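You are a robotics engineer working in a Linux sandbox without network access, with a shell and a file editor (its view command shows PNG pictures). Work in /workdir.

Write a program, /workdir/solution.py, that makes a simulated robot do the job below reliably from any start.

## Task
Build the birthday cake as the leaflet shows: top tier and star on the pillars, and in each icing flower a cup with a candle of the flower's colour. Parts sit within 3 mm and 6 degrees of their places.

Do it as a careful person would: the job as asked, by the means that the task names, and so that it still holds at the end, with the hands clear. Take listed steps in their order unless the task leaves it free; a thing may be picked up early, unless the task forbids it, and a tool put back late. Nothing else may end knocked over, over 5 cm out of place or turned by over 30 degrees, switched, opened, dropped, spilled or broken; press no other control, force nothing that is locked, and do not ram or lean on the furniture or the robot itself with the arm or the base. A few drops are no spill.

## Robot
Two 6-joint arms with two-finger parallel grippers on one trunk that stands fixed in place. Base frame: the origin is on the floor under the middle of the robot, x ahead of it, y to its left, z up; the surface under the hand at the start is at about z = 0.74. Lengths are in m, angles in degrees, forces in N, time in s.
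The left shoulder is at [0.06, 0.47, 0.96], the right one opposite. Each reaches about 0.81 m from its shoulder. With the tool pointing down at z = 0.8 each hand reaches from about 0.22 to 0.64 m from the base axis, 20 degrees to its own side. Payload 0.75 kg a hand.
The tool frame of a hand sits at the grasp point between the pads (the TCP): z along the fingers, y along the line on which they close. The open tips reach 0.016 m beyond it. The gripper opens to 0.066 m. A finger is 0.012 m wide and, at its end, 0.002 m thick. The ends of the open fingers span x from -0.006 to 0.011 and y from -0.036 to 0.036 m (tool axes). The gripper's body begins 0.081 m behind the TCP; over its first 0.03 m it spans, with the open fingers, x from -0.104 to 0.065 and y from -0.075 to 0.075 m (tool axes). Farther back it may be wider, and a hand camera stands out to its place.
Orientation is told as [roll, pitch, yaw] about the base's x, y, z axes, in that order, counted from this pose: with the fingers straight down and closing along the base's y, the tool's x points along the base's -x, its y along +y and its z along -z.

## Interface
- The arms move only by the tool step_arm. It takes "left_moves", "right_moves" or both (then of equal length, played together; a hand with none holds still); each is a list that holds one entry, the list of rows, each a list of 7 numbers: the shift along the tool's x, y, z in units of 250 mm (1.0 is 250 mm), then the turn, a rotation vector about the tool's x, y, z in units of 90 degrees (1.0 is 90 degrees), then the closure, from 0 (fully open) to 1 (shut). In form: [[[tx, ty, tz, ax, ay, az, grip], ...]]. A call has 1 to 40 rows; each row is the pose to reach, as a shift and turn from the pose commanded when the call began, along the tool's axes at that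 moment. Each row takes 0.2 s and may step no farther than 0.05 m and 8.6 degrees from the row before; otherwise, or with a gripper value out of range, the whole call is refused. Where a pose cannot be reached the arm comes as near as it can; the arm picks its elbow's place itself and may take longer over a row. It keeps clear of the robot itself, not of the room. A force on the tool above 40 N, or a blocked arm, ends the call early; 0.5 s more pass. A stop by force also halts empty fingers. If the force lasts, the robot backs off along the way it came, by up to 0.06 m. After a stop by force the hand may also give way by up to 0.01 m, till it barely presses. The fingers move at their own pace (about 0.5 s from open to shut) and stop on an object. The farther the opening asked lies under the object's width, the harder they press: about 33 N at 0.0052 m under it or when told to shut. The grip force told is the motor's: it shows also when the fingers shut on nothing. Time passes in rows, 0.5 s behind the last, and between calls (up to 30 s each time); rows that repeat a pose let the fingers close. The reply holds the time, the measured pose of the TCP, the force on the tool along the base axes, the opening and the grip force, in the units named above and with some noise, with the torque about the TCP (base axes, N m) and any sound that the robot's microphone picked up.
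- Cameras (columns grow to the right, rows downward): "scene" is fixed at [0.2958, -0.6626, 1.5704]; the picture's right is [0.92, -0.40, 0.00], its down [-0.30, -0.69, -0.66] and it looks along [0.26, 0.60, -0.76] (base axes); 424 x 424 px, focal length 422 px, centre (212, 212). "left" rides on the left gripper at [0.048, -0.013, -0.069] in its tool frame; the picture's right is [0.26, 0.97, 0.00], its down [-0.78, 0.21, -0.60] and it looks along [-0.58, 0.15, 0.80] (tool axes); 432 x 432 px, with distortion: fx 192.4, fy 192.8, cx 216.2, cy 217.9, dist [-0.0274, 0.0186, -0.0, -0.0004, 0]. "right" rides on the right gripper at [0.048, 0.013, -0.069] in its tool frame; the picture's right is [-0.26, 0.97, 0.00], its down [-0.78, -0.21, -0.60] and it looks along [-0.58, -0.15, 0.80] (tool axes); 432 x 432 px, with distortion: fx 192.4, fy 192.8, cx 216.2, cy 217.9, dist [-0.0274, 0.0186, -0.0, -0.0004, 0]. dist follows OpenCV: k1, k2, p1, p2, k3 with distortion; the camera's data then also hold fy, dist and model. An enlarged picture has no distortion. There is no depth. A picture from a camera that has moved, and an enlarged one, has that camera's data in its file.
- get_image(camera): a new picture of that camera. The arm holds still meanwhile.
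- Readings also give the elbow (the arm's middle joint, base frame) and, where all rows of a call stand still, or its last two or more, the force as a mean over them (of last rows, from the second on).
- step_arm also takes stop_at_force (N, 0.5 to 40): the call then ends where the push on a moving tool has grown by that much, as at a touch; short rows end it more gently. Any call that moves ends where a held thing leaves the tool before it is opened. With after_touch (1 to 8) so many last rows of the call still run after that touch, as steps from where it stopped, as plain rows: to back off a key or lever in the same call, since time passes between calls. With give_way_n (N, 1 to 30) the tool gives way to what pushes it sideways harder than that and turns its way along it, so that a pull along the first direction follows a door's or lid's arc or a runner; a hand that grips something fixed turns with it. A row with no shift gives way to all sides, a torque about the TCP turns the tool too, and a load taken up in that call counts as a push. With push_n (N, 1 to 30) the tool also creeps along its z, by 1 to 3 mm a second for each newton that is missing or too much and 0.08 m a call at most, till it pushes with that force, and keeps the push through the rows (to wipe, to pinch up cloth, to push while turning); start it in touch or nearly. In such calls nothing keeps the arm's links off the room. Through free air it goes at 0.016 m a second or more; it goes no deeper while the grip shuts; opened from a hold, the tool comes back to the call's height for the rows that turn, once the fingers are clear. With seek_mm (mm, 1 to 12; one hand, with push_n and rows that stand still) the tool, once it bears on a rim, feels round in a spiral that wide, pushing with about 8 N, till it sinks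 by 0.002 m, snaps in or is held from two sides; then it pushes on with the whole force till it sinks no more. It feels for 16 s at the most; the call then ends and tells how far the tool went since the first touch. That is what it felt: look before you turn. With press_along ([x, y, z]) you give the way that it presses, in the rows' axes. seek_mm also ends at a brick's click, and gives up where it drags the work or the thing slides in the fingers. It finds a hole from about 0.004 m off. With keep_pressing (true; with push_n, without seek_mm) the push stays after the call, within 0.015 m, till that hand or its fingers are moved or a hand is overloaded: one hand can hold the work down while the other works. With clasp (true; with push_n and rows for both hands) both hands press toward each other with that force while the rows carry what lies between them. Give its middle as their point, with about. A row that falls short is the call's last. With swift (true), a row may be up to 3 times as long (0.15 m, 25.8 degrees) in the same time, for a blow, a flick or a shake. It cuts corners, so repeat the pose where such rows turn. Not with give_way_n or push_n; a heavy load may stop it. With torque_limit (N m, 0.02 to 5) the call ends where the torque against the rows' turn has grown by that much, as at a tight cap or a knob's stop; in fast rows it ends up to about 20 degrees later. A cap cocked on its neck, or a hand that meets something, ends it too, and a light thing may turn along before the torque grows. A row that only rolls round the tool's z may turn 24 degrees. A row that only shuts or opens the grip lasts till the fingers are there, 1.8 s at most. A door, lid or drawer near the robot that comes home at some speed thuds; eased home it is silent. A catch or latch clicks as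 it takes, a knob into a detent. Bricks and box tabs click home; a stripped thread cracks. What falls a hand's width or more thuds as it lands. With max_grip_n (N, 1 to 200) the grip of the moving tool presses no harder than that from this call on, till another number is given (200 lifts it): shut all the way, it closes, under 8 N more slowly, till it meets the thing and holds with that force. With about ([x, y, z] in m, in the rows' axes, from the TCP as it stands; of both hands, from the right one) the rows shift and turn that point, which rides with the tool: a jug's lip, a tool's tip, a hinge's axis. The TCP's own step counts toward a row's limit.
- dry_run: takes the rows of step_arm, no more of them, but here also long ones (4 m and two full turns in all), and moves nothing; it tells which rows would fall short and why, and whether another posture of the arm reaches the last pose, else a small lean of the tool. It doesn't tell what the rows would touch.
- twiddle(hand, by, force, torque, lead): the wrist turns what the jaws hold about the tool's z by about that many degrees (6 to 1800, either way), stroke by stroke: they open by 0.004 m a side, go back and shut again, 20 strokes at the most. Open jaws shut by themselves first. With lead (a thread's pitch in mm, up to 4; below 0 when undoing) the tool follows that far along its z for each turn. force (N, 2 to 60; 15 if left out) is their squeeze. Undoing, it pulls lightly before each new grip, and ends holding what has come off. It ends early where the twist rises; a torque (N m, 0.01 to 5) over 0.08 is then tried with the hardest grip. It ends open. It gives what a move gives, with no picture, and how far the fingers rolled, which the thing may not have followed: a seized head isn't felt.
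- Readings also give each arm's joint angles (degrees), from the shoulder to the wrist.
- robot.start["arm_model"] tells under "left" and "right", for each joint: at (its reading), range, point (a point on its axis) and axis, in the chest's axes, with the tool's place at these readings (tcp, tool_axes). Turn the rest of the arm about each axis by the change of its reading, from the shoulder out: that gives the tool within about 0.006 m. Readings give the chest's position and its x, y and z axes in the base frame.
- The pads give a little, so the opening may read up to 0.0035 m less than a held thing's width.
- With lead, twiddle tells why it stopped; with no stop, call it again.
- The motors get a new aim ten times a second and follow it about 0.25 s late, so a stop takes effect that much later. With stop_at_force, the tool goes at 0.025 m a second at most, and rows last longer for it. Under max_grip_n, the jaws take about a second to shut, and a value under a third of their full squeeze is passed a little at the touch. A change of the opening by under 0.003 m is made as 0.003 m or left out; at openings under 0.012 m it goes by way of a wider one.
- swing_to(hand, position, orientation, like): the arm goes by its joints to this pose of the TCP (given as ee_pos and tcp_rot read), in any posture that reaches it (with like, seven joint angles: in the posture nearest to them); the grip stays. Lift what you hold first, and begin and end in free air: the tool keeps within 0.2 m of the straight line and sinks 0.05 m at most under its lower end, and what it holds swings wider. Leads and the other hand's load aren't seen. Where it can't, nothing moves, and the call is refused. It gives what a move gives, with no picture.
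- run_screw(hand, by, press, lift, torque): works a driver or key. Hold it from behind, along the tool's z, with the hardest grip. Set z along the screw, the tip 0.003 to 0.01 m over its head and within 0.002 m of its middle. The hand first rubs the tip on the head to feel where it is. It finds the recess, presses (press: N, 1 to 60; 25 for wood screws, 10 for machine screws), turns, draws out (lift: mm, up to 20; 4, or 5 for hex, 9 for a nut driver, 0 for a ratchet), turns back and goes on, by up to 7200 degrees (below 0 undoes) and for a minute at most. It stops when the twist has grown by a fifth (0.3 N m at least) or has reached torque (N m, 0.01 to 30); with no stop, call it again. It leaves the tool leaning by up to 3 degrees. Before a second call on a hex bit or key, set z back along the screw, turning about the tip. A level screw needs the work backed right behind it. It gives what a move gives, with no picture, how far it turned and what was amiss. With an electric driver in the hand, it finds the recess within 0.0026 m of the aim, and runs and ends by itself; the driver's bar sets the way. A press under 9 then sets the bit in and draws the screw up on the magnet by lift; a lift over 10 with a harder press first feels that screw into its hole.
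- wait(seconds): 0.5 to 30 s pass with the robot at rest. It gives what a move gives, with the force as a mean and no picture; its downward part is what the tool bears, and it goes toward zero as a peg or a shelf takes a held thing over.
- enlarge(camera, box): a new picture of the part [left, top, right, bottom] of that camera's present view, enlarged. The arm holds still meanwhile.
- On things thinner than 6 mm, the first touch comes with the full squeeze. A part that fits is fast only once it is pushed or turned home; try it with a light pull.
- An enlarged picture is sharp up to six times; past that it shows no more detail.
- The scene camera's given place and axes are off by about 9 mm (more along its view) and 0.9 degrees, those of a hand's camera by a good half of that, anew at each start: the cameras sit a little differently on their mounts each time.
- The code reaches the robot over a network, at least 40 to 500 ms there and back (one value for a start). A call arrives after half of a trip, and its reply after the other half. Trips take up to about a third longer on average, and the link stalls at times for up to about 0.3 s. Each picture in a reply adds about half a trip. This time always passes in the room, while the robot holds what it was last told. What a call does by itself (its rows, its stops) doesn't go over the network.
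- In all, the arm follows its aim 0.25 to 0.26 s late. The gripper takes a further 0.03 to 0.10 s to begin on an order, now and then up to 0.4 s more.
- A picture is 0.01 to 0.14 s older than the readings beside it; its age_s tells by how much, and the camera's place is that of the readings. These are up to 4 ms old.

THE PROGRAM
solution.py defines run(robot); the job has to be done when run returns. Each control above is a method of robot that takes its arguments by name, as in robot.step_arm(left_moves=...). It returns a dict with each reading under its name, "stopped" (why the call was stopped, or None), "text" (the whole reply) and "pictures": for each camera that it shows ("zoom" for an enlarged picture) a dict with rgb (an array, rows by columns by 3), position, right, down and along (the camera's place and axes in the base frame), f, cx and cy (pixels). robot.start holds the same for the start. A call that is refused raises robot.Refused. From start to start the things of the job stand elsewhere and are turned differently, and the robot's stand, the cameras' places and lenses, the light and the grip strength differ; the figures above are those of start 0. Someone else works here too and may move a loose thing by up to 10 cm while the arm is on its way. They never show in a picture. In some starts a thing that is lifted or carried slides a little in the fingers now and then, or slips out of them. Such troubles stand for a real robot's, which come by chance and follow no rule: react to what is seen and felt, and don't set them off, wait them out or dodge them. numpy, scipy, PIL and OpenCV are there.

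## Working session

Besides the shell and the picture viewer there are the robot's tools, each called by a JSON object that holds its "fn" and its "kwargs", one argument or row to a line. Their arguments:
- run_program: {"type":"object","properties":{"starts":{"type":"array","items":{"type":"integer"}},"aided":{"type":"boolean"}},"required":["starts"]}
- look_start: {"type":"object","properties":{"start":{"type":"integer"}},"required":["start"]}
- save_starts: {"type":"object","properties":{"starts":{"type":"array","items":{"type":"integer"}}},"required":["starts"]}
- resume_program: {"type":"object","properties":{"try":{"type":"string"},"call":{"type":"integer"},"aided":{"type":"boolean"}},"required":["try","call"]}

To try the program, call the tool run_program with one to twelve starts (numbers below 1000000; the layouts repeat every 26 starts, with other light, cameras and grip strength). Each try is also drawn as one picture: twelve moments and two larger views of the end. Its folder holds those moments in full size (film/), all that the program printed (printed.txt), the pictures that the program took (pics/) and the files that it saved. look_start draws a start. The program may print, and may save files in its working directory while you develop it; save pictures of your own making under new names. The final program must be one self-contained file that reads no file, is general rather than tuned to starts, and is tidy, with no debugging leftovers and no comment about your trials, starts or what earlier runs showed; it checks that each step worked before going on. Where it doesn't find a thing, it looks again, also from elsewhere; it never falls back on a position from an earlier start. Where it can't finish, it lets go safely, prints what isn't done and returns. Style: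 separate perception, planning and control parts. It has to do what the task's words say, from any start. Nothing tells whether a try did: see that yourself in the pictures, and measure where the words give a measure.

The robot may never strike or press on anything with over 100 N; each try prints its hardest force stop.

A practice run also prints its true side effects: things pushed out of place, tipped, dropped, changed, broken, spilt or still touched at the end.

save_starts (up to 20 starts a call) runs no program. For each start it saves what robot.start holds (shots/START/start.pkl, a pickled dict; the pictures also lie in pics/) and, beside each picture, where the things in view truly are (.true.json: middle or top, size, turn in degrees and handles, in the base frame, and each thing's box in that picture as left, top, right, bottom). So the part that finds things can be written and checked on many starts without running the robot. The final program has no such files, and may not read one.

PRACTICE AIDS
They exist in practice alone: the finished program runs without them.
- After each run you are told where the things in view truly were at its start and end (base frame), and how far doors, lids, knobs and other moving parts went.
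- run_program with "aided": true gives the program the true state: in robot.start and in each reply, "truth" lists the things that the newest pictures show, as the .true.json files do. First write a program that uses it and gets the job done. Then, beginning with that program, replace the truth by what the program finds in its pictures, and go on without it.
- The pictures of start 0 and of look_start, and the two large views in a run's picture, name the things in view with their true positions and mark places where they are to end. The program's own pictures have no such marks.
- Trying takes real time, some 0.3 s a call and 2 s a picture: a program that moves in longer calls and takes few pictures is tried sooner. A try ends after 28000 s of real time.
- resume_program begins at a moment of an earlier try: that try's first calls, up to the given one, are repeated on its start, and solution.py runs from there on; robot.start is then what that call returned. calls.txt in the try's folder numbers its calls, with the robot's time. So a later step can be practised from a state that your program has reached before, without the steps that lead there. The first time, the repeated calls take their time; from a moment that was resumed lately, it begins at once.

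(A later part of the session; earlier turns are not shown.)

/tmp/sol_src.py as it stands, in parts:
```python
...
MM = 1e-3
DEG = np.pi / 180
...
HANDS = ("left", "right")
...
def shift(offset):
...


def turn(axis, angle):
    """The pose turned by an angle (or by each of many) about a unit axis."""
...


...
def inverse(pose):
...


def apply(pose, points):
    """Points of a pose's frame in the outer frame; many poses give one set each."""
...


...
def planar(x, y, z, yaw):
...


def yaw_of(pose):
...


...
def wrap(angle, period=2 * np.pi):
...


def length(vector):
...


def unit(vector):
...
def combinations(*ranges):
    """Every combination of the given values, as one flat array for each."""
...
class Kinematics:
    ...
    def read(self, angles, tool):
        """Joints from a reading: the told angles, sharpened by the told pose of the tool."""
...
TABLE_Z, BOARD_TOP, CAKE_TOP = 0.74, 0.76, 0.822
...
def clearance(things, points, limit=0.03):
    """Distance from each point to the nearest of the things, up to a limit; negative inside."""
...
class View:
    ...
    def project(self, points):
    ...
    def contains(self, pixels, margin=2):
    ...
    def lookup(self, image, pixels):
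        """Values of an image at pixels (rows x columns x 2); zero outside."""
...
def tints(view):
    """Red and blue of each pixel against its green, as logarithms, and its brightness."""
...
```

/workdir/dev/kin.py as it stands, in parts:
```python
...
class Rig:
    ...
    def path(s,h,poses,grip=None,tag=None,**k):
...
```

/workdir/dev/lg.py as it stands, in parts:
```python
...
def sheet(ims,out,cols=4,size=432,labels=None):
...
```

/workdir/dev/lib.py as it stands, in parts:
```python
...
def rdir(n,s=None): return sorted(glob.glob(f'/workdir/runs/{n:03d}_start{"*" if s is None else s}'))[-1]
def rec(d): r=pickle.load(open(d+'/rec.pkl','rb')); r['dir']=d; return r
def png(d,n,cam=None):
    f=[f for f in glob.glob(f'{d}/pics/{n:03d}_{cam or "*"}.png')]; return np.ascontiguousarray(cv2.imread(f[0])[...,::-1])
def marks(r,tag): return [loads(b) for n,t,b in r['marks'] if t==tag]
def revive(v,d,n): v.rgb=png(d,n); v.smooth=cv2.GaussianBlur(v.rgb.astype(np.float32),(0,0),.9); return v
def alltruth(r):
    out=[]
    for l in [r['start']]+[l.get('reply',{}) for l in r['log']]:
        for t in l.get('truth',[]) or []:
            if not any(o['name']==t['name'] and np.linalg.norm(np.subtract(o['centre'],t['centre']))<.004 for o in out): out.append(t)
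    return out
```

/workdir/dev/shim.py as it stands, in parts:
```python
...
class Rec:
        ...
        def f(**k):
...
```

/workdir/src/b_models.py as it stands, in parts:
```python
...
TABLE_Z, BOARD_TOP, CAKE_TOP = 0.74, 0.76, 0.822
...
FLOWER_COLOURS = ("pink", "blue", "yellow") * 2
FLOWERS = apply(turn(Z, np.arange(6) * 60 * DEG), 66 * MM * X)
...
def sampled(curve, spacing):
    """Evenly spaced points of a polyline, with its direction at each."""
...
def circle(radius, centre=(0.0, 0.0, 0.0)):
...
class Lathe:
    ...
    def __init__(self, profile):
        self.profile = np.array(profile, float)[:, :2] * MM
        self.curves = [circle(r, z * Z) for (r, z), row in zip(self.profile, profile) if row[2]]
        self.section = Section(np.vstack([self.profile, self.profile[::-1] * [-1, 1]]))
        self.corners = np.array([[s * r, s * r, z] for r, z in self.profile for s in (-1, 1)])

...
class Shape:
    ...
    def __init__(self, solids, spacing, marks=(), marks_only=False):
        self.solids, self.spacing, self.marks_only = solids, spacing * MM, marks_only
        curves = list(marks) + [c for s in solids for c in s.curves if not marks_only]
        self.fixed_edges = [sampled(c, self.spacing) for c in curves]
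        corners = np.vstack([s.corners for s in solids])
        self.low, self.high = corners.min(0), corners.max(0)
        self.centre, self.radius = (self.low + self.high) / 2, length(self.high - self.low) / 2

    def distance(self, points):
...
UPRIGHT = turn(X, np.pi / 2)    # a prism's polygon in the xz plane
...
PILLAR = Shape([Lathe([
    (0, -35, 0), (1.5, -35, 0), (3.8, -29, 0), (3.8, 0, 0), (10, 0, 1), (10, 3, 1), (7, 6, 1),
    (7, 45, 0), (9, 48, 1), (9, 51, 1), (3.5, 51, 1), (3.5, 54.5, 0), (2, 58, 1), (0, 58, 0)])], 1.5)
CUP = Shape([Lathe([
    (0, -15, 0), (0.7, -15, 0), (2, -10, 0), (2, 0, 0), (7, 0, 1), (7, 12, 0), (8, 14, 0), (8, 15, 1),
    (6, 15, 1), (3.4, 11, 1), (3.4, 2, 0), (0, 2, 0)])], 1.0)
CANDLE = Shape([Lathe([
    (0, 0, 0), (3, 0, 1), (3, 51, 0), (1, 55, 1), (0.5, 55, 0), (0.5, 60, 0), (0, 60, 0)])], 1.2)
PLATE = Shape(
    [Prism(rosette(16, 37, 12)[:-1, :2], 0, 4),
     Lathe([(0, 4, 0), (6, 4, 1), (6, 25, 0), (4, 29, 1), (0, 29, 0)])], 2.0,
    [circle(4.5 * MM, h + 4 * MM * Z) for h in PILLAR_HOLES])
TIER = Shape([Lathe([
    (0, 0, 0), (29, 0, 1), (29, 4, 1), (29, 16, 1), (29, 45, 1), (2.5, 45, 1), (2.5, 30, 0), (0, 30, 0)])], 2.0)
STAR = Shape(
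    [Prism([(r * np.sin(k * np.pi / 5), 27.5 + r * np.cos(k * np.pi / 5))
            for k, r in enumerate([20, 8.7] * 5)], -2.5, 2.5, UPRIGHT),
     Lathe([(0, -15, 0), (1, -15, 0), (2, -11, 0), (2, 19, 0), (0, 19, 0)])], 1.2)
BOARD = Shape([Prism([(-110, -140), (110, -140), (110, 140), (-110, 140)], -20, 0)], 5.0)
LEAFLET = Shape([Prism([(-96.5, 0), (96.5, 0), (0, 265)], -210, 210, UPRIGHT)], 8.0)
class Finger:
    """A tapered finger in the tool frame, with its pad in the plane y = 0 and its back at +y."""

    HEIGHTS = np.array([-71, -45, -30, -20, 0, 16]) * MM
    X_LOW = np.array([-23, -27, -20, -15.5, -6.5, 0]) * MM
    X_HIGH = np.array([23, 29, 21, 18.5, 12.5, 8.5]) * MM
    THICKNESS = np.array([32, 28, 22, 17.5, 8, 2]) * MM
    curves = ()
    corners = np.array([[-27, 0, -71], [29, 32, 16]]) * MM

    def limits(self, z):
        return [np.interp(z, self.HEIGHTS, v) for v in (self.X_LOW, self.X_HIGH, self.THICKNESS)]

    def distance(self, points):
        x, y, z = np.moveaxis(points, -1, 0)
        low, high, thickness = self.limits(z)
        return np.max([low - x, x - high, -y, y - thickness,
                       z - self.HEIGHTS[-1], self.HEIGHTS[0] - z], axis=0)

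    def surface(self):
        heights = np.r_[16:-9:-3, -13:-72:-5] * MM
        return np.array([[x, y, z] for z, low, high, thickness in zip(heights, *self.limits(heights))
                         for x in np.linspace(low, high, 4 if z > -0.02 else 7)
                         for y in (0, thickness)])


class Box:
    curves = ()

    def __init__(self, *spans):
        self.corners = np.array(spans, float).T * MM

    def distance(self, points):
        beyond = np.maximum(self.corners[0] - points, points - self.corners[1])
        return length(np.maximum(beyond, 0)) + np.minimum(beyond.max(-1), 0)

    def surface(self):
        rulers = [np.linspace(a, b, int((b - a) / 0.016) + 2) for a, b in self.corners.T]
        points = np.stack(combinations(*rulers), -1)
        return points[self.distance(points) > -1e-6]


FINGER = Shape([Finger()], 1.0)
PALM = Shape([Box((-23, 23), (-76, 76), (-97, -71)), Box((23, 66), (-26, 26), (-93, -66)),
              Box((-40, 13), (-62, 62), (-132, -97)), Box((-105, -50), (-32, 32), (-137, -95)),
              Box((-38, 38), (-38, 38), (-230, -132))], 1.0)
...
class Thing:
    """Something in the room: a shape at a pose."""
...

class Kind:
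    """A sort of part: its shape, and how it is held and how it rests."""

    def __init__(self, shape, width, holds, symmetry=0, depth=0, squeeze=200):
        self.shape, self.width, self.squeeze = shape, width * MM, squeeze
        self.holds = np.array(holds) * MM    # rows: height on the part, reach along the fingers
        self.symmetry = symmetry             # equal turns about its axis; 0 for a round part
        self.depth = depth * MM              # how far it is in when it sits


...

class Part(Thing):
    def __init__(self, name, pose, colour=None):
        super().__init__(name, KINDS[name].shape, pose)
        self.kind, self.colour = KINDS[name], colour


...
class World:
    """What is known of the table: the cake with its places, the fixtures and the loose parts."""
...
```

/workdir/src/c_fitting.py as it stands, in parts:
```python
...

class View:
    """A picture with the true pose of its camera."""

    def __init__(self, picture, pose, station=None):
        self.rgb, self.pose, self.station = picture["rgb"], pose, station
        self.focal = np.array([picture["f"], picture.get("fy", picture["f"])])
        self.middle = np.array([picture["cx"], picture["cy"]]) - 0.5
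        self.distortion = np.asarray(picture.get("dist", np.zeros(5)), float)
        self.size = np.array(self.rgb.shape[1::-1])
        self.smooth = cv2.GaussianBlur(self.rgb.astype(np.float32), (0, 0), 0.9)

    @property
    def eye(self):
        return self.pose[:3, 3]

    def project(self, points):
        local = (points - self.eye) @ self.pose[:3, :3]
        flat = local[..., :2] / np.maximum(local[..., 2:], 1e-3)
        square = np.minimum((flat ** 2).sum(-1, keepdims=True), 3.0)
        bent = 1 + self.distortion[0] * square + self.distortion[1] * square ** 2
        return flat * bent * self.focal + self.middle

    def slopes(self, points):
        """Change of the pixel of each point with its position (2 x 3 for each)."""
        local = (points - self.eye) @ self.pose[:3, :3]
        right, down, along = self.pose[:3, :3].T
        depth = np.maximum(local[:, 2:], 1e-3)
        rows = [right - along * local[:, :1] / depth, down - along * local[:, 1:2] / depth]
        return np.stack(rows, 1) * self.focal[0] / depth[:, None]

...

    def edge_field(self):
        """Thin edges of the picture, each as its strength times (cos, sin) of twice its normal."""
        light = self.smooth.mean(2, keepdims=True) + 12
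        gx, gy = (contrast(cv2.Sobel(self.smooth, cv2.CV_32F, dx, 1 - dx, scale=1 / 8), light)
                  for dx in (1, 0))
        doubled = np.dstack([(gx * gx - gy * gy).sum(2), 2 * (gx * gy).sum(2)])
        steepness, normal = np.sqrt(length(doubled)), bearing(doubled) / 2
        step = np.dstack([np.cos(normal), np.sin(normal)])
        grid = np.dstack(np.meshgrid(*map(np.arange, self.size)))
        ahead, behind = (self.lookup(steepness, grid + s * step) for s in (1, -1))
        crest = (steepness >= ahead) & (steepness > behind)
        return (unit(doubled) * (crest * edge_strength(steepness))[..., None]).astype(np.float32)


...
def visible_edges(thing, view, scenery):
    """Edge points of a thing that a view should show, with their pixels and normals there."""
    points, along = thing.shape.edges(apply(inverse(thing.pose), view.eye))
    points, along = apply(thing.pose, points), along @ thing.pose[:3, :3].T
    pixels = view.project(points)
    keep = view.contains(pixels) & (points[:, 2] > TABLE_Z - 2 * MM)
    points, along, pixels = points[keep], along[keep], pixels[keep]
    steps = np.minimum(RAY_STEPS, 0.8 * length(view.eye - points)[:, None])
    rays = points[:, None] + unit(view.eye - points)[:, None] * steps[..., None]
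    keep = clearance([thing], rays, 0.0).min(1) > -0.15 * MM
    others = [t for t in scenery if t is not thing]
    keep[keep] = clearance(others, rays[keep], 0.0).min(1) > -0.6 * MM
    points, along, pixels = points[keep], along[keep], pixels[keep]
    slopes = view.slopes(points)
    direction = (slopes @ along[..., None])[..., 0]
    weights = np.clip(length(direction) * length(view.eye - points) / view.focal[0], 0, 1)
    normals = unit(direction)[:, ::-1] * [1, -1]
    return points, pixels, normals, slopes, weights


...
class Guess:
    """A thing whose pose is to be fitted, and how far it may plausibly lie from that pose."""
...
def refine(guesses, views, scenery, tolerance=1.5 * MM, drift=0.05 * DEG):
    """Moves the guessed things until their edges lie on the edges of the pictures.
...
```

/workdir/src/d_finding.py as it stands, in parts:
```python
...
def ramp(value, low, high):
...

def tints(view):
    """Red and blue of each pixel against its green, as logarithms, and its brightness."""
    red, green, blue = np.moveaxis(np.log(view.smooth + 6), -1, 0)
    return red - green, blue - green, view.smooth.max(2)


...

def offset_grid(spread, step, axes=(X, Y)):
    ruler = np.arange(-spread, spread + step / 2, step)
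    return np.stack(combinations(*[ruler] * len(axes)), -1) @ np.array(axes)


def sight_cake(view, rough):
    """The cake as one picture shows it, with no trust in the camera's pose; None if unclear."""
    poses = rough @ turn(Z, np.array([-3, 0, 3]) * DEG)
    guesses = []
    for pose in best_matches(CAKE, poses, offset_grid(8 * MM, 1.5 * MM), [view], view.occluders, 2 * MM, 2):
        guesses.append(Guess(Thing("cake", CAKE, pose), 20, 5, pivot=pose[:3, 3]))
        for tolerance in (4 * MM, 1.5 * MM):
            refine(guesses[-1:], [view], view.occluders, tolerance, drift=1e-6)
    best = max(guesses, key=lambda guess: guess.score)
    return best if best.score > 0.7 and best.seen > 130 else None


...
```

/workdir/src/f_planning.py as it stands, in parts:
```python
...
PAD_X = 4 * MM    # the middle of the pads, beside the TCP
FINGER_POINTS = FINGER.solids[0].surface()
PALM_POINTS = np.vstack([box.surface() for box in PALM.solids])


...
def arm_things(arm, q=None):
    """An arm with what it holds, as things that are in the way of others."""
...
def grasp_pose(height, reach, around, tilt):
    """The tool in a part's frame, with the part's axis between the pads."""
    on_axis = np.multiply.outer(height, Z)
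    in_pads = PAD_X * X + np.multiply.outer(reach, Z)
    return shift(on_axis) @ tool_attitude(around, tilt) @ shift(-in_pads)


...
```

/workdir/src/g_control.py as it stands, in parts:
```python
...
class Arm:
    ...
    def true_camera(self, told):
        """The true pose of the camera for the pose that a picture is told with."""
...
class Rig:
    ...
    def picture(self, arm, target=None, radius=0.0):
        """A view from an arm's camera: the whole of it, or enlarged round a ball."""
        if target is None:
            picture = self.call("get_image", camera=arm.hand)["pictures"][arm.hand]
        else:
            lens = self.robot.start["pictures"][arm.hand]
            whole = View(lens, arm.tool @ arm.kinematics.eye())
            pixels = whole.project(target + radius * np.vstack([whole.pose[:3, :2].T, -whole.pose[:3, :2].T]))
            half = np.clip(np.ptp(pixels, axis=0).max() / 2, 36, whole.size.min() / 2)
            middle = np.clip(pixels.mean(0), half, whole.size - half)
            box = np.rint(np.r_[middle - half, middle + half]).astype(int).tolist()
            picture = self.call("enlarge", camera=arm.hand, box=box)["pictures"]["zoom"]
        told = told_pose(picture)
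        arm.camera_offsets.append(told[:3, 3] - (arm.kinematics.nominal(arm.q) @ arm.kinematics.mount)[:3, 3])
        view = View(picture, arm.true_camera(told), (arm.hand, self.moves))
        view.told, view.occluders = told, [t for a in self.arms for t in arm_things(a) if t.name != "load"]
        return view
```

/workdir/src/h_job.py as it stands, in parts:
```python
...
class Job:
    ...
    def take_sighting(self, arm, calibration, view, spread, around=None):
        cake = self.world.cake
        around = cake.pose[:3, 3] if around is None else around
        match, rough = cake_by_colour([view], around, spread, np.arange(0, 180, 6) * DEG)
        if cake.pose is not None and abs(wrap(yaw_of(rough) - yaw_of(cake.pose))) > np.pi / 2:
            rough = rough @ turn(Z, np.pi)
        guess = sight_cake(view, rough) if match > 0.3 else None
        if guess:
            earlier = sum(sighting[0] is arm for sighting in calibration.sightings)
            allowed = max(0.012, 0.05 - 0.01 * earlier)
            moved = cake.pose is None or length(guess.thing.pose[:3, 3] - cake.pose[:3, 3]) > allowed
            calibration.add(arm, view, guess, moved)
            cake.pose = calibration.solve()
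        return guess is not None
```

```bash
cd /workdir/dev; python3 - <<'E'
s=open('lib.py').read()
a=s.index('def png('); b=s.index('def marks')
s=s[:a]+'''import functools,os
@functools.lru_cache(None)
def _files(d): return sorted((f for f in glob.glob(d+'/pics/*.png') if not os.path.basename(f).startswith('000_')),key=lambda f:int(os.path.basename(f).split('_')[0]))
def png(d,n,cam=None): return np.ascontiguousarray(cv2.imread(_files(d)[n-1] if n else f'{d}/pics/000_{cam}.png')[...,::-1])
'''+s[b:]
open('lib.py','w').write(s)
E
python3 - <<'E'
from lib import *
ims=[]
r=rec(rdir(11)); M=marks(r,'survey')
for v,z,n in M: ims.append(png(r['dir'],n-1))
sheet(ims,'../pics/o.png',4,400)
for d in [rdir(11)]+glob.glob('/workdir/runs/012_*'):
    T=alltruth(rec(d)); print(d[-8:],len(T),[(t['name'][:12],t['centre'],t['yaw']) for t in T if 'board' in t['name'] or 'leaf' in t['name']])
E
```

```text
_start18 17 []
_start14 18 []
2_start7 18 []
_start23 19 []
2_start4 19 []
2_start1 17 []
```

View /workdir/pics/o.png

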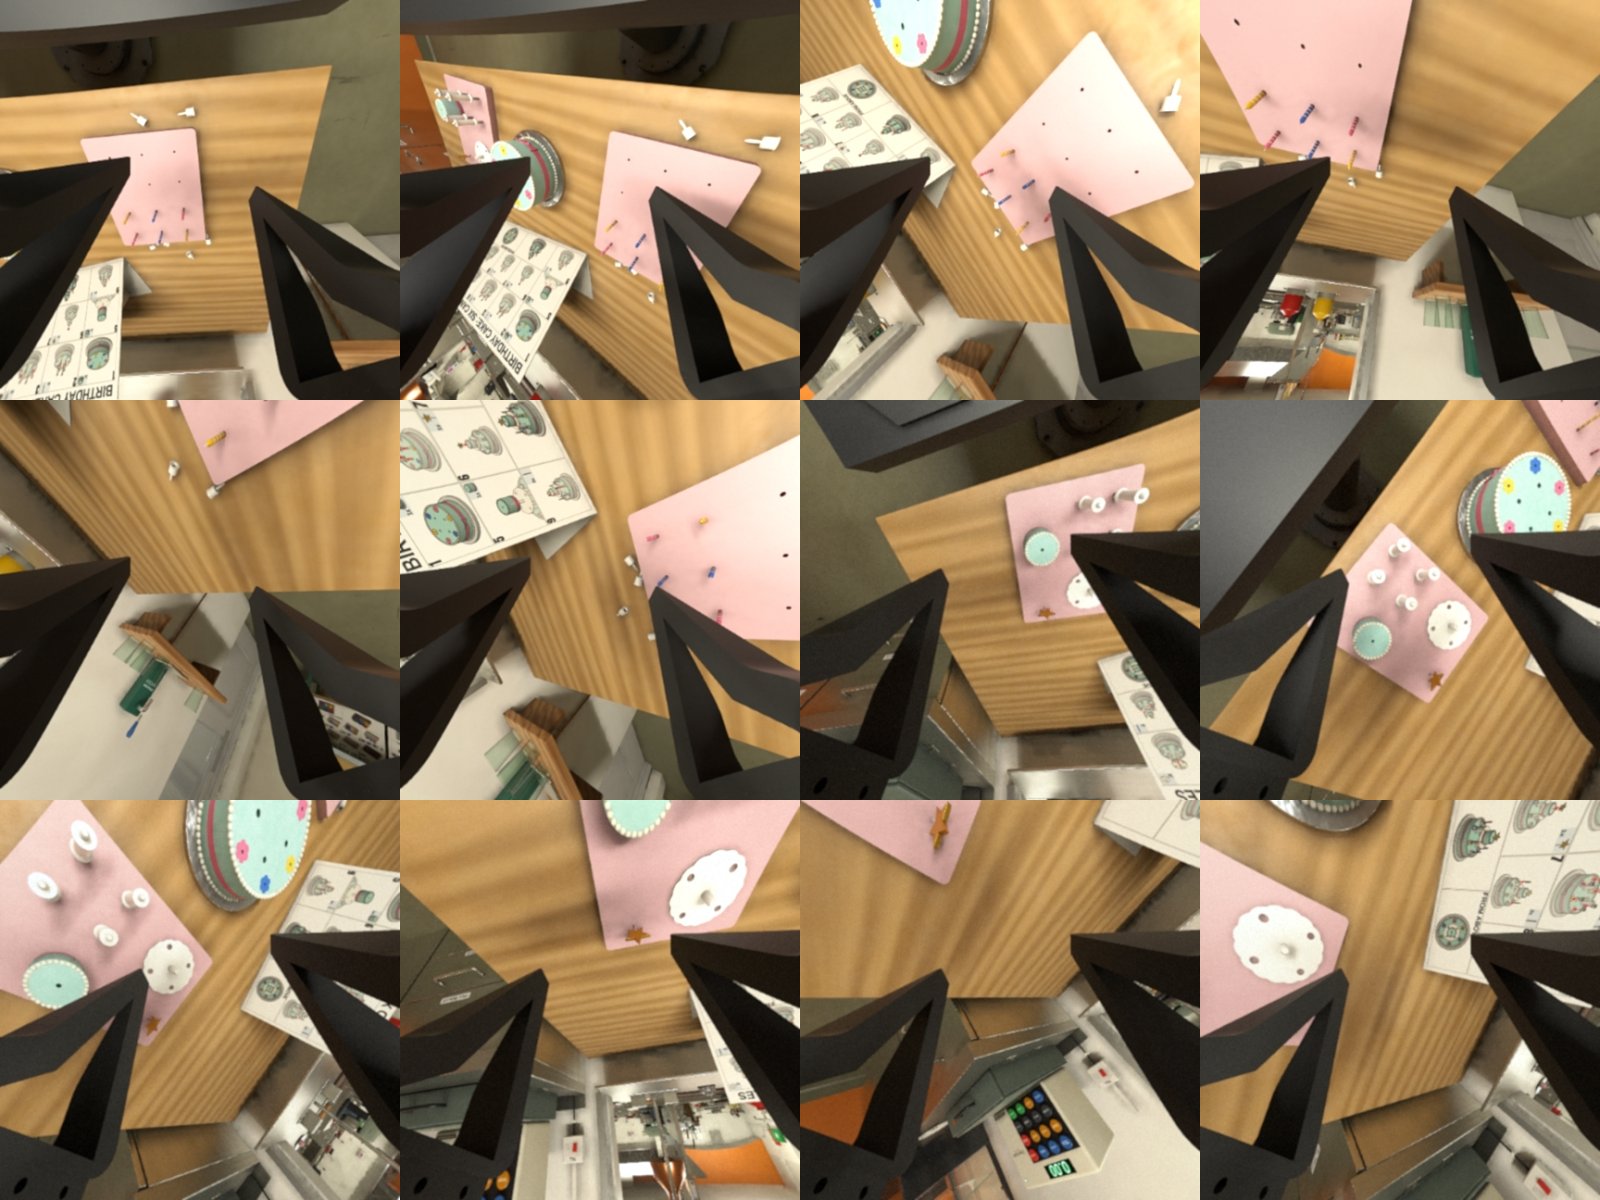

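```bash
cd /workdir/dev; cat >> lib.py <<'E'
def truthframe(job,T):
    c=[t for t in T if 'iced' in t['name']][0]; P=job.world.cake.pose; yaw=yaw_of(P)+wrap(c['yaw']*DEG-yaw_of(P),np.pi)
    return P@inverse(planar(*c['centre'][:2],CAKE_TOP,yaw))
def surveys():
    for d in [rdir(11)]+sorted(glob.glob('/workdir/runs/012_*')):
        r=rec(d); job=marks(r,'calibrated')[0]; M=marks(r,'survey')
        yield r,job,[revive(v,d,n-1) for v,z,n in M],[revive(z,d,n) for v,z,n in M]
E
python3 - <<'E'
from lib import *
import collections
for r,job,V,Zs in surveys():
    T=alltruth(r); F=truthframe(job,T)
    for h in HANDS:
        acc=collections.defaultdict(list)
        for v in V+Zs:
            if v.station[0]!=h: continue
            red,blue,light=tints(v); img=np.dstack([red,blue,light]).astype(np.float32)
            def add(k,P):
                P=apply(F,np.array(P,float)); u=v.project(P)
                if v.contains(u) and clearance(v.occluders,P+unit(v.eye-P)*np.linspace(0,length(v.eye-P)-.02,200)[:,None]).min()>.004 and length(v.eye-P)<.45: acc[k].append(v.lookup(img,u[None,None])[0,0])
            for t in T:
                c=np.array(t['centre']); n=t['name']
                if 'cup' in n: add('cup',c*[1,1,0]+[0,0,.75 if c[2]<.757 else .768]); add('wood',[c[0],c[1]+.03,.74])
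                if 'striped' in n:
                    for z in (.775,.785,.793): add(n[:4],[c[0],c[1],z])
                    add('board',[c[0]-.03,c[1]+.01,.76])
                if 'pillar' in n: add('flange',[c[0],c[1]+.005,.829]); add('shaft',[c[0],c[1],.805])
                if 'plate' in n: add('plate',c*[1,1,0]+[.02,0,.764]); add('board',c*[1,1,0]+[0,-.07,.76]); add('wood',c*[1,1,0]+[.12,-.05,.74])
                if 'tier' in n: add('tier',c*[1,1,0]+[.012,0,.805])
                if 'star' in n: add('star',c*[1,1,0]+[0,0,.786])
        print(r['dir'][-7:],h[0],' '.join(f'{k}({np.median(a,0)[0]:.2f},{np.median(a,0)[1]:.2f},{np.median(a,0)[2]:.0f})' for k,a in sorted(acc.items()) if len(a)>2))
E
```

```text
start18 l blue(0.10,0.11,146) board(0.23,-0.06,236) cup(0.06,-0.13,224) pink(0.51,0.01,203) wood(0.22,-0.39,198) yell(0.26,-0.55,220)
start18 r board(0.24,-0.06,189) flange(0.00,-0.03,251) plate(0.02,-0.09,240) shaft(0.04,-0.08,236) star(0.50,-1.05,166) tier(-0.19,-0.11,210) wood(0.24,-0.48,184)
_start1 l blue(0.11,0.11,134) board(0.27,-0.08,209) cup(0.10,-0.16,208) pink(0.54,-0.03,196) wood(0.27,-0.46,206) yell(0.29,-0.60,201)
_start1 r board(0.23,-0.07,247) flange(0.01,-0.07,254) plate(0.04,-0.12,219) shaft(0.12,-0.13,202) star(0.49,-1.10,183) tier(-0.18,-0.13,213) wood(0.30,-0.52,156)
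start14 l blue(-0.00,0.20,124) board(0.22,-0.06,213) cup(0.06,-0.12,195) pink(0.53,0.04,174) wood(0.22,-0.39,170) yell(0.26,-0.59,177)
start14 r board(0.23,-0.06,177) flange(0.02,-0.10,190) plate(0.02,-0.10,201) shaft(0.10,-0.11,183) star(0.47,-1.06,145) tier(-0.20,-0.11,170) wood(0.26,-0.48,130)
start23 l blue(0.11,0.11,153) board(0.18,-0.09,255) cup(0.08,-0.17,215) pink(0.49,-0.02,222) wood(0.26,-0.51,206) yell(0.23,-0.50,241)
start23 r board(0.21,-0.06,183) flange(0.02,-0.10,223) plate(0.04,-0.12,194) shaft(0.09,-0.12,175) star(0.48,-1.14,149) tier(-0.21,-0.12,211)
_start4 l blue(0.10,0.11,182) board(0.14,-0.07,253) cup(0.07,-0.15,225) pink(0.33,-0.01,243) wood(0.24,-0.44,233) yell(0.26,-0.63,231)
_start4 r board(0.21,-0.04,216) flange(0.01,-0.10,217) plate(0.01,-0.10,218) shaft(0.09,-0.11,181) star(0.45,-1.09,170) tier(-0.21,-0.10,218)
_start7 l blue(0.02,0.18,124) board(0.21,-0.07,208) cup(0.04,-0.13,200) pink(0.56,0.05,178) wood(0.23,-0.47,165) yell(0.26,-0.68,174)
_start7 r board(0.25,-0.06,212) flange(0.04,-0.09,233) plate(0.04,-0.11,227) shaft(0.12,-0.13,178) star(0.50,-1.14,152) tier(-0.18,-0.13,181) wood(0.25,-0.49,174)
```

```bash
cd /workdir/src; python3 - <<'E'
s=open('c_fitting.py').read()
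a=s.index('class View:'); b=s.index('    def slopes(')
s=s[:a]+'''class View:
    """A picture, freed of distortion, with the true pose of its camera."""

    def __init__(self, picture, pose, station=None, occluders=()):
        self.pose, self.station, self.occluders = pose, station, list(occluders)
        self.lens = np.array([[picture["f"], 0, picture["cx"] - 0.5],
                              [0, picture.get("fy", picture["f"]), picture["cy"] - 0.5], [0, 0, 1]])
        self.focal, self.rgb = picture["f"], np.ascontiguousarray(picture["rgb"])
        if picture.get("dist") is not None:
            self.rgb = cv2.undistort(self.rgb, self.lens, np.asarray(picture["dist"], float))
        self.size = np.array(self.rgb.shape[1::-1])
        self.smooth = cv2.GaussianBlur(self.rgb.astype(np.float32), (0, 0), 0.9)

    @property
    def eye(self):
        return self.pose[:3, 3]

    def project(self, points):
        local = (points - self.eye) @ self.pose[:3, :3]
        return local[..., :2] / np.maximum(local[..., 2:], 1e-3) * np.diag(self.lens)[:2] + self.lens[:2, 2]

'''+s[b:]
s=s.replace('.focal[0]','.focal')
s=s.replace('''    others = [t for t in scenery if t is not thing]''','''    others = [t for t in [*scenery, *view.occluders] if t is not thing]''')
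s=s.replace('''    def edge_field(self):''','''    def covered_by(self, things):
        """Mask of the pixels within the outlines of things."""
        mask = np.zeros(self.rgb.shape[:2], np.uint8)
        for thing in things:
            points = apply(thing.pose, thing.shape.corners)
            points = points[(points - self.eye) @ self.pose[:3, 2] > 5 * MM]
            if len(points) > 2:
                cv2.fillConvexPoly(mask, cv2.convexHull(self.project(points).astype(np.int32)), 1)
        return cv2.dilate(mask, np.ones((7, 7), np.uint8)) > 0

    def edge_field(self):''')
open('c_fitting.py','w').write(s)

s=open('b_models.py').read()
s=s.replace("self.corners = np.array([[s * r, s * r, z] for r, z in self.profile for s in (-1, 1)])","self.corners = np.vstack([circle(r, z * Z)[::3] for r, z in self.profile])")
s=s.replace('''        corners = np.vstack([s.corners for s in solids])
        self.low, self.high = corners.min(0), corners.max(0)
        self.centre, self.radius = (self.low + self.high) / 2, length(self.high - self.low) / 2
''','''        self.corners = np.vstack([s.corners for s in solids])
        self.centre = (self.corners.min(0) + self.corners.max(0)) / 2
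        self.radius = length(self.corners - self.centre).max()
''')
s=s.replace('''    curves = ()
    corners = np.array([[-27, 0, -71], [29, 32, 16]]) * MM

''','''    curves = ()

    def __init__(self):
        heights = np.r_[16:-9:-3, -13:-72:-5] * MM
        self.corners = np.array([
            [x, y, z] for z, low, high, thickness in zip(heights, *self.limits(heights))
            for x in np.linspace(low, high, 4 if z > -0.02 else 7) for y in (0, thickness)])

''')
a=s.index('\n    def surface(self):\n        heights'); b=s.index('\n\nclass Box:')
s=s[:a]+s[b:]
a=s.index('class Box:'); b=s.index('FINGER = Shape')
s=s[:a]+'''class Box:
    curves = ()

    def __init__(self, *spans):
        self.low, self.high = np.array(spans, float).T * MM
        rulers = [np.linspace(a, b, min(12, int((b - a) / 0.016) + 2)) for a, b in zip(self.low, self.high)]
        points = np.stack(combinations(*rulers), -1)
        self.corners = points[self.distance(points) > -1e-6]

    def distance(self, points):
        beyond = np.maximum(self.low - points, points - self.high)
        return length(np.maximum(beyond, 0)) + np.minimum(beyond.max(-1), 0)


'''+s[b:]
a=s.index('class Kind:'); b=s.index('class Part(Thing)')
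s=s[:a]+'''def resting(height, lean=0):
    """A part's pose over the point of a surface on which it rests."""
    return shift(height * MM * Z) @ turn(Y, lean * DEG)


class Kind:
    """A sort of part: its shape and look, how it is held, and how it rests."""

    def __init__(self, shape, count, width, holds, depth, look, in_hole=None, stances=(),
                 symmetry=0, squeeze=200):
        self.shape, self.count, self.width, self.squeeze = shape, count, width * MM, squeeze
        self.holds = np.array(holds) * MM    # rows: height on the part, reach along the fingers
        self.depth = depth * MM              # how far it is in when it sits
        self.look = look                     # its colour, and points that show it
        self.in_hole, self.stances = in_hole, stances    # in a board's hole; on a flat surface
        self.symmetry = symmetry             # equal turns about its axis; 0 for a round part


def on_axis(*heights):
    return np.outer(heights, Z) * MM


KINDS = {
    "pillar": Kind(PILLAR, 4, 14, [(22, 9), (28, 9)], 35, ("white speck", on_axis(3, 25, 48, 51)),
                   resting(18), [resting(10, 91)]),
    "cup": Kind(CUP, 6, 14, [(8, 12), (9, 13.5)], 15, ("white speck", on_axis(3, 8, 13)),
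                resting(0), [resting(7, 86), resting(15, 180)]),
    "plate": Kind(PLATE, 1, 12, [(16, 9)], 7, ("white", circle(24 * MM, 4 * MM * Z)[:-1:9]),
                  None, [resting(0)], symmetry=4),
    "tier": Kind(TIER, 1, 58, [(30, 4)], 25, ("mint", circle(18 * MM, 45 * MM * Z)[:-1:9]),
                 None, [resting(0)], squeeze=4),
    "star": Kind(STAR, 1, 5, [(27, 8)], 15, ("gold speck", on_axis(22, 27, 33)),
                 resting(-2), [shift(2.5 * MM * Z) @ UPRIGHT], symmetry=2),
    "candle": Kind(CANDLE, 2, 6, [(36, 9), (42, 9)], 13, ("{} speck", on_axis(22, 29, 36, 43, 49)),
                   resting(-17), [resting(3, 90)]),
}


'''+s[b:]
open('b_models.py','w').write(s)

s=open('f_planning.py').read()
s=s.replace('''FINGER_POINTS = FINGER.solids[0].surface()
PALM_POINTS = np.vstack([box.surface() for box in PALM.solids])
''','').replace('FINGER_POINTS','FINGER.corners').replace('PALM_POINTS','PALM.corners')
s=s.replace('''    on_axis = np.multiply.outer(height, Z)
    in_pads = PAD_X * X + np.multiply.outer(reach, Z)
    return shift(on_axis) @''','''    in_pads = PAD_X * X + np.multiply.outer(reach, Z)
    return shift(np.multiply.outer(height, Z)) @''')
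open('f_planning.py','w').write(s)

s=open('g_control.py').read()
s=s.replace('''        view = View(picture, arm.true_camera(told), (arm.hand, self.moves))
        view.told, view.occluders = told, [t for a in self.arms for t in arm_things(a) if t.name != "load"]
''','''        hands = [thing for a in self.arms for thing in arm_things(a) if thing.name != "load"]
        view = View(picture, arm.true_camera(told), (arm.hand, self.moves), hands)
        view.told = told
''')
open('g_control.py','w').write(s)

s=open('d_finding.py').read()
a=s.index('def tints('); b=s.index('def offset_grid')
s=s[:a]+'''def likeness(view, colour):
    """How much each pixel looks like a colour, from 0 to 1. A speck also stands out around it."""
    red, green, blue = np.moveaxis(np.log(view.smooth + 6), -1, 0)
    red, blue, lit = red - green, blue - green, ramp(view.smooth.max(2), 30, 55)

    def standing_out(value):
        size = int(np.clip(0.035 * view.focal / (view.eye[2] - TABLE_Z), 9, 99)) | 1
        return cv2.morphologyEx(value, cv2.MORPH_TOPHAT, np.ones((size, size), np.uint8))

    from_white = np.hypot(red - 0.02, (blue + 0.12) * 0.7)
    looks = {
        "mint": lambda: ramp(-red, 0.0, 0.07) * ramp(blue, -0.5, -0.35) * ramp(-blue, -0.15, -0.05),
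        "pink": lambda: ramp(red, 0.25, 0.4) * ramp(blue, -0.25, -0.12),
        "blue": lambda: ramp(blue, 0.05, 0.2) * ramp(-red, 0.05, 0.15),
        "yellow": lambda: ramp(-blue, 0.35, 0.6) * ramp(-red, -0.35, -0.25),
        "white": lambda: ramp(-from_white, -0.15, -0.07),
        "board": lambda: ramp(red + blue, -0.08, 0.06) * ramp(red, -0.05, 0.05),
        "wood": lambda: ramp(-blue, 0.2, 0.32) * ramp(red, 0.05, 0.14),
        "white speck": lambda: ramp(-from_white, -0.2, -0.1) * ramp(standing_out(-from_white), 0.04, 0.12),
        "pink speck": lambda: ramp(standing_out(red), 0.06, 0.22) * ramp(red + 1.5 * blue, 0.1, 0.3),
        "blue speck": lambda: ramp(standing_out(blue - red), 0.08, 0.28) * ramp(blue, -0.08, 0.06),
        "yellow speck": lambda: ramp(standing_out(-blue), 0.12, 0.35) * ramp(-red, -0.5, -0.38),
        "gold speck": lambda: ramp(standing_out(-blue), 0.15, 0.4) * ramp(-blue, 0.55, 0.8),
    }
    return (lit * looks[colour]()).astype(np.float32)


class Mosaic:
    """Colours that several views agree on, in level layers over a part of the table."""

    def __init__(self, views, low, high, cell=2 * MM, ignored=()):
        self.views, self.low, self.cell = views, np.asarray(low, float)[:2], cell
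        self.size = tuple(int(n) for n in (np.asarray(high)[:2] - self.low) / cell + 1)
        self.x, self.y = np.meshgrid(*(a + cell * np.arange(n) for a, n in zip(self.low, self.size)))
        self.clear = [np.float32(~view.covered_by(
            [t for t in view.occluders if t.name == "finger"] + list(ignored))) for view in views]
        self.likeness, self.layers = {}, {}

    def points(self, z):
        return np.dstack([self.x, self.y, np.full_like(self.x, z)])

    def layer(self, colour, z):
        level = int(round(z / self.cell))
        if colour not in self.likeness:
            self.likeness[colour] = [np.dstack([likeness(view, colour) * clear, clear])
                                     for view, clear in zip(self.views, self.clear)]
        if (colour, level) not in self.layers:
            total = np.zeros(self.x.shape + (2,), np.float32)
            for view, image in zip(self.views, self.likeness[colour]):
                plane = np.array([X * self.cell, Y * self.cell, np.r_[self.low, level * self.cell] - view.eye])
                to_pixels = view.lens @ view.pose[:3, :3].T @ plane.T
                depth = np.float32((to_pixels[2, 0] * (self.x - self.low[0]) + to_pixels[2, 1]
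                                    * (self.y - self.low[1])) / self.cell + to_pixels[2, 2])
                weight = (depth > 0.03) * (0.3 / np.maximum(depth, 0.25)) ** 2
                total += weight[..., None] * cv2.warpPerspective(
                    image, to_pixels, self.size, flags=cv2.INTER_LINEAR | cv2.WARP_INVERSE_MAP)
            self.layers[colour, level] = total[..., 0] / (total[..., 1] + 0.15)
        return self.layers[colour, level]

    def votes(self, spots, pose):
        """For a pose over each cell, the weighted sum of what its spots find.

        A spot is a colour, points in the pose's frame, and a weight for their mean.
        """
        votes = np.zeros(self.x.shape, np.float32)
        for colour, points, weight in spots:
            for point in apply(pose, points):
                (x, y), (wide, high) = np.rint(point[:2] / self.cell).astype(int), self.size
                if abs(x) < wide and abs(y) < high:
                    source = self.layer(colour, point[2])[max(y, 0):high + min(y, 0), max(x, 0):wide + min(x, 0)]
                    votes[max(-y, 0):high - max(y, 0), max(-x, 0):wide - max(x, 0)] += source * (weight / len(points))
        return votes

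    def peaks(self, spots, poses, count=1, apart=0.0, allowed=lambda pose: True):
        """The best placings of the poses, as (vote, pose), at least a distance apart."""
        best, which = np.full(self.x.shape, -1.0), np.zeros(self.x.shape, int)
        for index, pose in enumerate(poses):
            votes = cv2.blur(self.votes(spots, pose), (3, 3)) * allowed(pose)
            which[votes > best] = index
            best = np.maximum(best, votes)
        found = []
        for _ in range(count):
            at = np.unravel_index(best.argmax(), best.shape)
            found.append((best[at], shift([self.x[at], self.y[at], 0]) @ poses[which[at]]))
            best[np.hypot(self.x - self.x[at], self.y - self.y[at]) <= apart] = -1
        return found


def cake_by_colour(views, around, spread):
    """The level pose near a point at which the flowers best match the colours, with its vote."""
    mosaic = Mosaic(views, around[:2] - spread - 0.08, around[:2] + spread + 0.08, 3 * MM)
    petals = circle(7 * MM)[:-1:18]
    spots = [(colour, flower + petals, 0.11) for colour, flower in zip(FLOWER_COLOURS, FLOWERS)]
    spots.append(("mint", apply(turn(Z, 30 * DEG), FLOWERS), 0.34))
    return mosaic.peaks(spots, planar(0, 0, CAKE_TOP, np.arange(0, 180, 6) * DEG))[0]


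def frame_of(half_x, half_y, z=0.0):
    """Points round a rectangle."""
    corners = np.array([[1, 1], [-1, 1], [-1, -1], [1, -1], [1, 1]]) * [half_x, half_y]
    return sampled(np.c_[corners, [z] * 5], 0.04)[0]


def settle_on_edges(thing, views, scenery, tolerances):
    """Fits a thing that stands level; returns the share of its edges that was met."""
    guess = Guess(thing, (20, 20, 0.5), (0.1, 0.1, 5))
    for tolerance in tolerances:
        refine([guess], views, scenery, tolerance)
    return guess.score


def find_fixtures(views, cake):
    """The two boards and the leaflet, as far as they show."""
    mosaic = Mosaic(views, (0.1, -0.8), (1.15, 0.8), 5 * MM, [cake])
    spots = [("board", frame_of(0.102, 0.132), 0.7), ("board", frame_of(0.05, 0.07), 0.3),
             ("board", frame_of(0.122, 0.152), -0.5)]
    found = [(vote, Thing("board", BOARD, pose)) for vote, pose in
             mosaic.peaks(spots, planar(0, 0, BOARD_TOP, np.arange(0, 180, 3) * DEG), 2, 0.22)]

    def on_card(across, heights):
        y, z = combinations(across, heights)
        return np.c_[-0.0965 * (1 - z / 0.265), y, z]

    heights = (0.01, 0.05, 0.1, 0.16)
    spots = [("white", on_card(np.linspace(-0.2, 0.2, 7), heights), 1.0),
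             ("white", on_card((-0.222, 0.222), heights), -0.4),
             ("white", on_card(np.linspace(-0.2, 0.2, 7), [0.0]) - 0.012 * X, -0.4)]
    found += [(vote, Thing("leaflet", LEAFLET, pose)) for vote, pose in
              mosaic.peaks(spots, planar(0, 0, TABLE_Z, np.arange(-60, 61, 3) * DEG))]
    things = [thing for vote, thing in found if vote > 0.3]
    return [thing for thing in things if settle_on_edges(thing, views, things + [cake], (8 * MM, 3 * MM)) > 0.25]


def candidates(mosaic, world, name, colour, count):
    """Poses at which the colours suggest a part that is not yet known, the likeliest first."""
    kind = KINDS[name]
    spots = [(kind.look[0].format(colour), kind.look[1] - kind.look[1].mean(0) * [1, 1, 0], 1.0)]
    boards = [thing for thing in world.fixtures if thing.name == "board"]
    on_board = clearance(boards, mosaic.points(BOARD_TOP - 5 * MM)) < 0
    on_cake = np.hypot(mosaic.x - world.cake.pose[0, 3], mosaic.y - world.cake.pose[1, 3]) < 0.085
    surfaces = {BOARD_TOP: on_board, TABLE_Z: ~on_board & ~on_cake, CAKE_TOP: on_cake}
    poses, places = [], {}
    for z, where in surfaces.items():
        for stance in list(kind.stances) + [kind.in_hole] * (z == BOARD_TOP and kind.in_hole is not None):
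            middle = apply(shift(z * Z) @ stance, kind.look[1].mean(0))
            free = where & (clearance(world.things(), mosaic.points(middle[2]), 0.01) > 2 * MM)
            lying = abs(stance[2, 2]) < 0.5
            for yaw in np.arange(0, 180, 15 if name != "cup" else 90) * DEG if lying else [0.0]:
                poses.append(turn(Z, yaw) @ shift(z * Z - middle * [1, 1, 0]) @ stance)
                places[poses[-1].tobytes()] = free
    apart = 0.012 if name == "cup" else 0.03
    return mosaic.peaks(spots, poses, count, apart, lambda pose: places[pose.tobytes()])


'''+s[b:]
s=s.replace("[view], view.occluders, 2 * MM, 2)","[view], [], 2 * MM, 2)").replace("refine(guesses[-1:], [view], view.occluders, tolerance","refine(guesses[-1:], [view], [], tolerance")
open('d_finding.py','w').write(s)
s=open('h_job.py').read()
s=s.replace("cake_by_colour([view], around, spread, np.arange(0, 180, 6) * DEG)","cake_by_colour([view], around, spread)").replace("if match > 0.3 else","if match > 0.35 else")
open('h_job.py','w').write(s)
s=open('../dev/lib.py').read()
a=s.index('def revive'); b=s.index('def alltruth')
s=s[:a]+'''def revive(v,d,n):
    if hasattr(v,'middle'):
        p=dict(rgb=png(d,n),f=v.focal[0],fy=v.focal[1],cx=v.middle[0]+.5,cy=v.middle[1]+.5,dist=v.distortion if v.distortion.any() else None)
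        return View(p,v.pose,v.station,v.occluders)
'''+s[b:]
open('../dev/lib.py','w').write(s)
E
cd ../dev; cat > t4.py <<'E'
from lib import *
for r,job,V,Zs in surveys():
    T=alltruth(r); F=truthframe(job,T); w=World(); w.cake.pose=job.world.cake.pose; t=time.time()
    w.fixtures+=find_fixtures(V,w.cake)
    print(r['dir'][-7:],[(f.name,(f.pose[:2,3]-w.cake.pose[:2,3]).round(3).tolist(),round(yaw_of(f.pose)/DEG),round(settle_on_edges(f,V,w.things(),[2*MM]),2)) for f in w.fixtures[1:]],round(time.time()-t,1))
    m=Mosaic(V+Zs if len(sys.argv)>1 else V,(.15,-.66),(.85,.66),ignored=[w.cake]+[f for f in w.fixtures if f.name=='leaflet'])
    for name,col,key in (('plate',None,'plate'),('tier',None,'tier'),('star',None,'star'),('pillar',None,'pillar'),('candle','pink','pink s'),('candle','blue','blue'),('candle','yellow','yellow'),('cup',None,'cup')):
        C=candidates(m,w,name,col,KINDS[name].count+2); tr=np.array([apply(F,np.array(t['centre'])) for t in T if key in t['name']]); out=''
        for i,(v,P) in enumerate(C):
            p=Part(name,P,col); d=length(tr-p.centre).min()/MM if len(tr) else 99
            out+=f' {v:.2f}'+('L' if abs(P[2,2])<.5 else '')+(f'({d:.0f})' if d<15 else '?')
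            if i<KINDS[name].count: w.loose.append(p)
        print('  ',key,out,end=' |')
    print(round(time.time()-t,1))
E
python3 t4.py
```

```text
start18 [('board', [-0.006, 0.332], 90, np.float64(0.8)), ('board', [-0.051, -0.282], 86, np.float64(0.86)), ('leaflet', [0.339, 0.008], 13, np.float64(0.57))] 2.7
   plate  0.97? 0.93(13) 0.82? |   tier  0.95(3) 0.42? 0.36? |   star  0.77(2) 0.30? 0.19L? |   pillar  0.95(3) 0.78? 0.75(7) 0.70L? 0.69L? 0.68? |   pink s  0.74(0) 0.72(2) 0.21L? 0.19L? |   blue  0.67? 0.63(1) 0.22L? 0.21L? |   yellow  0.75? 0.70(1) 0.65L? 0.53? |   cup  0.95L? 0.95L? 0.94(14) 0.94? 0.93(12) 0.93L(6) 0.90L(10) 0.89(9) |13.7
_start1 [('board', [-0.014, 0.321], 90, np.float64(0.84)), ('board', [-0.015, -0.309], 97, np.float64(0.78)), ('leaflet', [0.315, 0.068], -15, np.float64(0.61))] 2.7
   plate  0.94? 0.93? 0.92? |   tier  0.95(4) 0.43? 0.41? |   star  0.93(3) 0.49L? 0.21L? |   pillar  0.85(2) 0.81(5) 0.79L? 0.78L? 0.72(5) 0.72(1) |   pink s  0.77(1) 0.65(1) 0.23L? 0.16L? |   blue  0.73? 0.63(1) 0.29L? 0.22? |   yellow  0.72(0) 0.70L? 0.59L? 0.57? |   cup  0.96? 0.96L? 0.95L(2) 0.95L(5) 0.90(10) 0.82? 0.81? 0.75? |12.8
start14 [('board', [0.038, 0.337], 89, np.float64(0.8)), ('board', [0.041, -0.303], 95, np.float64(0.76)), ('leaflet', [0.355, 0.059], 5, np.float64(0.55))] 2.9
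   plate  0.97? 0.97? 0.97? |   tier  0.95(2) 0.65? 0.43? |   star  0.93(2) 0.52L? 0.32? |   pillar  0.96(5) 0.94(5) 0.92(5) 0.80(5) 0.78L? 0.72? |   pink s  0.87(1) 0.82(2) 0.42L? 0.33L? |   blue  0.77(1) 0.76? 0.31L? 0.27L? |   yellow  0.81? 0.74(1) 0.65L? 0.59? |   cup  0.96(12) 0.94(14) 0.93(3) 0.93? 0.91L(3) 0.91? 0.88L(12) 0.87L(13) |14.1
start23 [('board', [0.029, -0.298], 90, np.float64(0.78)), ('board', [-0.0, 0.286], 94, np.float64(0.82)), ('leaflet', [0.345, 0.001], -2, np.float64(0.53))] 3.2
   plate  0.93? 0.92? 0.91? |   tier  0.97(4) 0.79? 0.52? |   star  0.96(1) 0.71L? 0.57L? |   pillar  0.96(4) 0.95(2) 0.95(2) 0.89(1) 0.73? 0.69L? |   pink s  0.86(3) 0.64(0) 0.46L? 0.29L? |   blue  0.46(2) 0.39(4) 0.32L? 0.15L? |   yellow  0.80L? 0.68L? 0.63? 0.62L? |   cup  0.96(11) 0.95? 0.95? 0.95L(2) 0.95L? 0.94L(5) 0.94(13) 0.90(8) |12.9
_start4 [('board', [-0.028, -0.261], 90, np.float64(0.79)), ('board', [-0.047, 0.368], 91, np.float64(0.8)), ('leaflet', [0.254, 0.048], 8, np.float64(0.54))] 3.1
   plate  0.93? 0.93? 0.92? |   tier  0.96(5) 0.85? 0.48? |   star  0.86(1) 0.48L? 0.16L? |   pillar  0.95(6) 0.95(5) 0.94(4) 0.85(5) 0.72L? 0.70L? |   pink s  0.61(2) 0.60(9) 0.58L? 0.27L? |   blue  0.43(3) 0.36(1) 0.23L? 0.18L? |   yellow  0.80L? 0.67L? 0.60? 0.58? |   cup  0.96L? 0.96L? 0.95(6) 0.95L? 0.93(10) 0.93? 0.91? 0.91L? |12.9
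_start7 [('board', [-0.02, 0.301], 90, np.float64(0.76)), ('board', [-0.05, -0.284], 89, np.float64(0.84)), ('leaflet', [0.294, -0.09], 5, np.float64(0.61))] 3.2
   plate  0.96? 0.96? 0.96? |   tier  0.96(4) 0.48? 0.46? |   star  0.95(3) 0.68L? 0.33L? |   pillar  0.92(2) 0.83(3) 0.80(3) 0.80? 0.75? 0.75(5) |   pink s  0.83(1) 0.72(1) 0.43L? 0.24L? |   blue  0.74(2) 0.68(1) 0.32L? 0.19L? |   yellow  0.80(2) 0.66? 0.53L? 0.45L? |   cup  0.97L(6) 0.95? 0.95L? 0.95L(4) 0.91? 0.90L(6) 0.89L(13) 0.85L(14) |11.8
```

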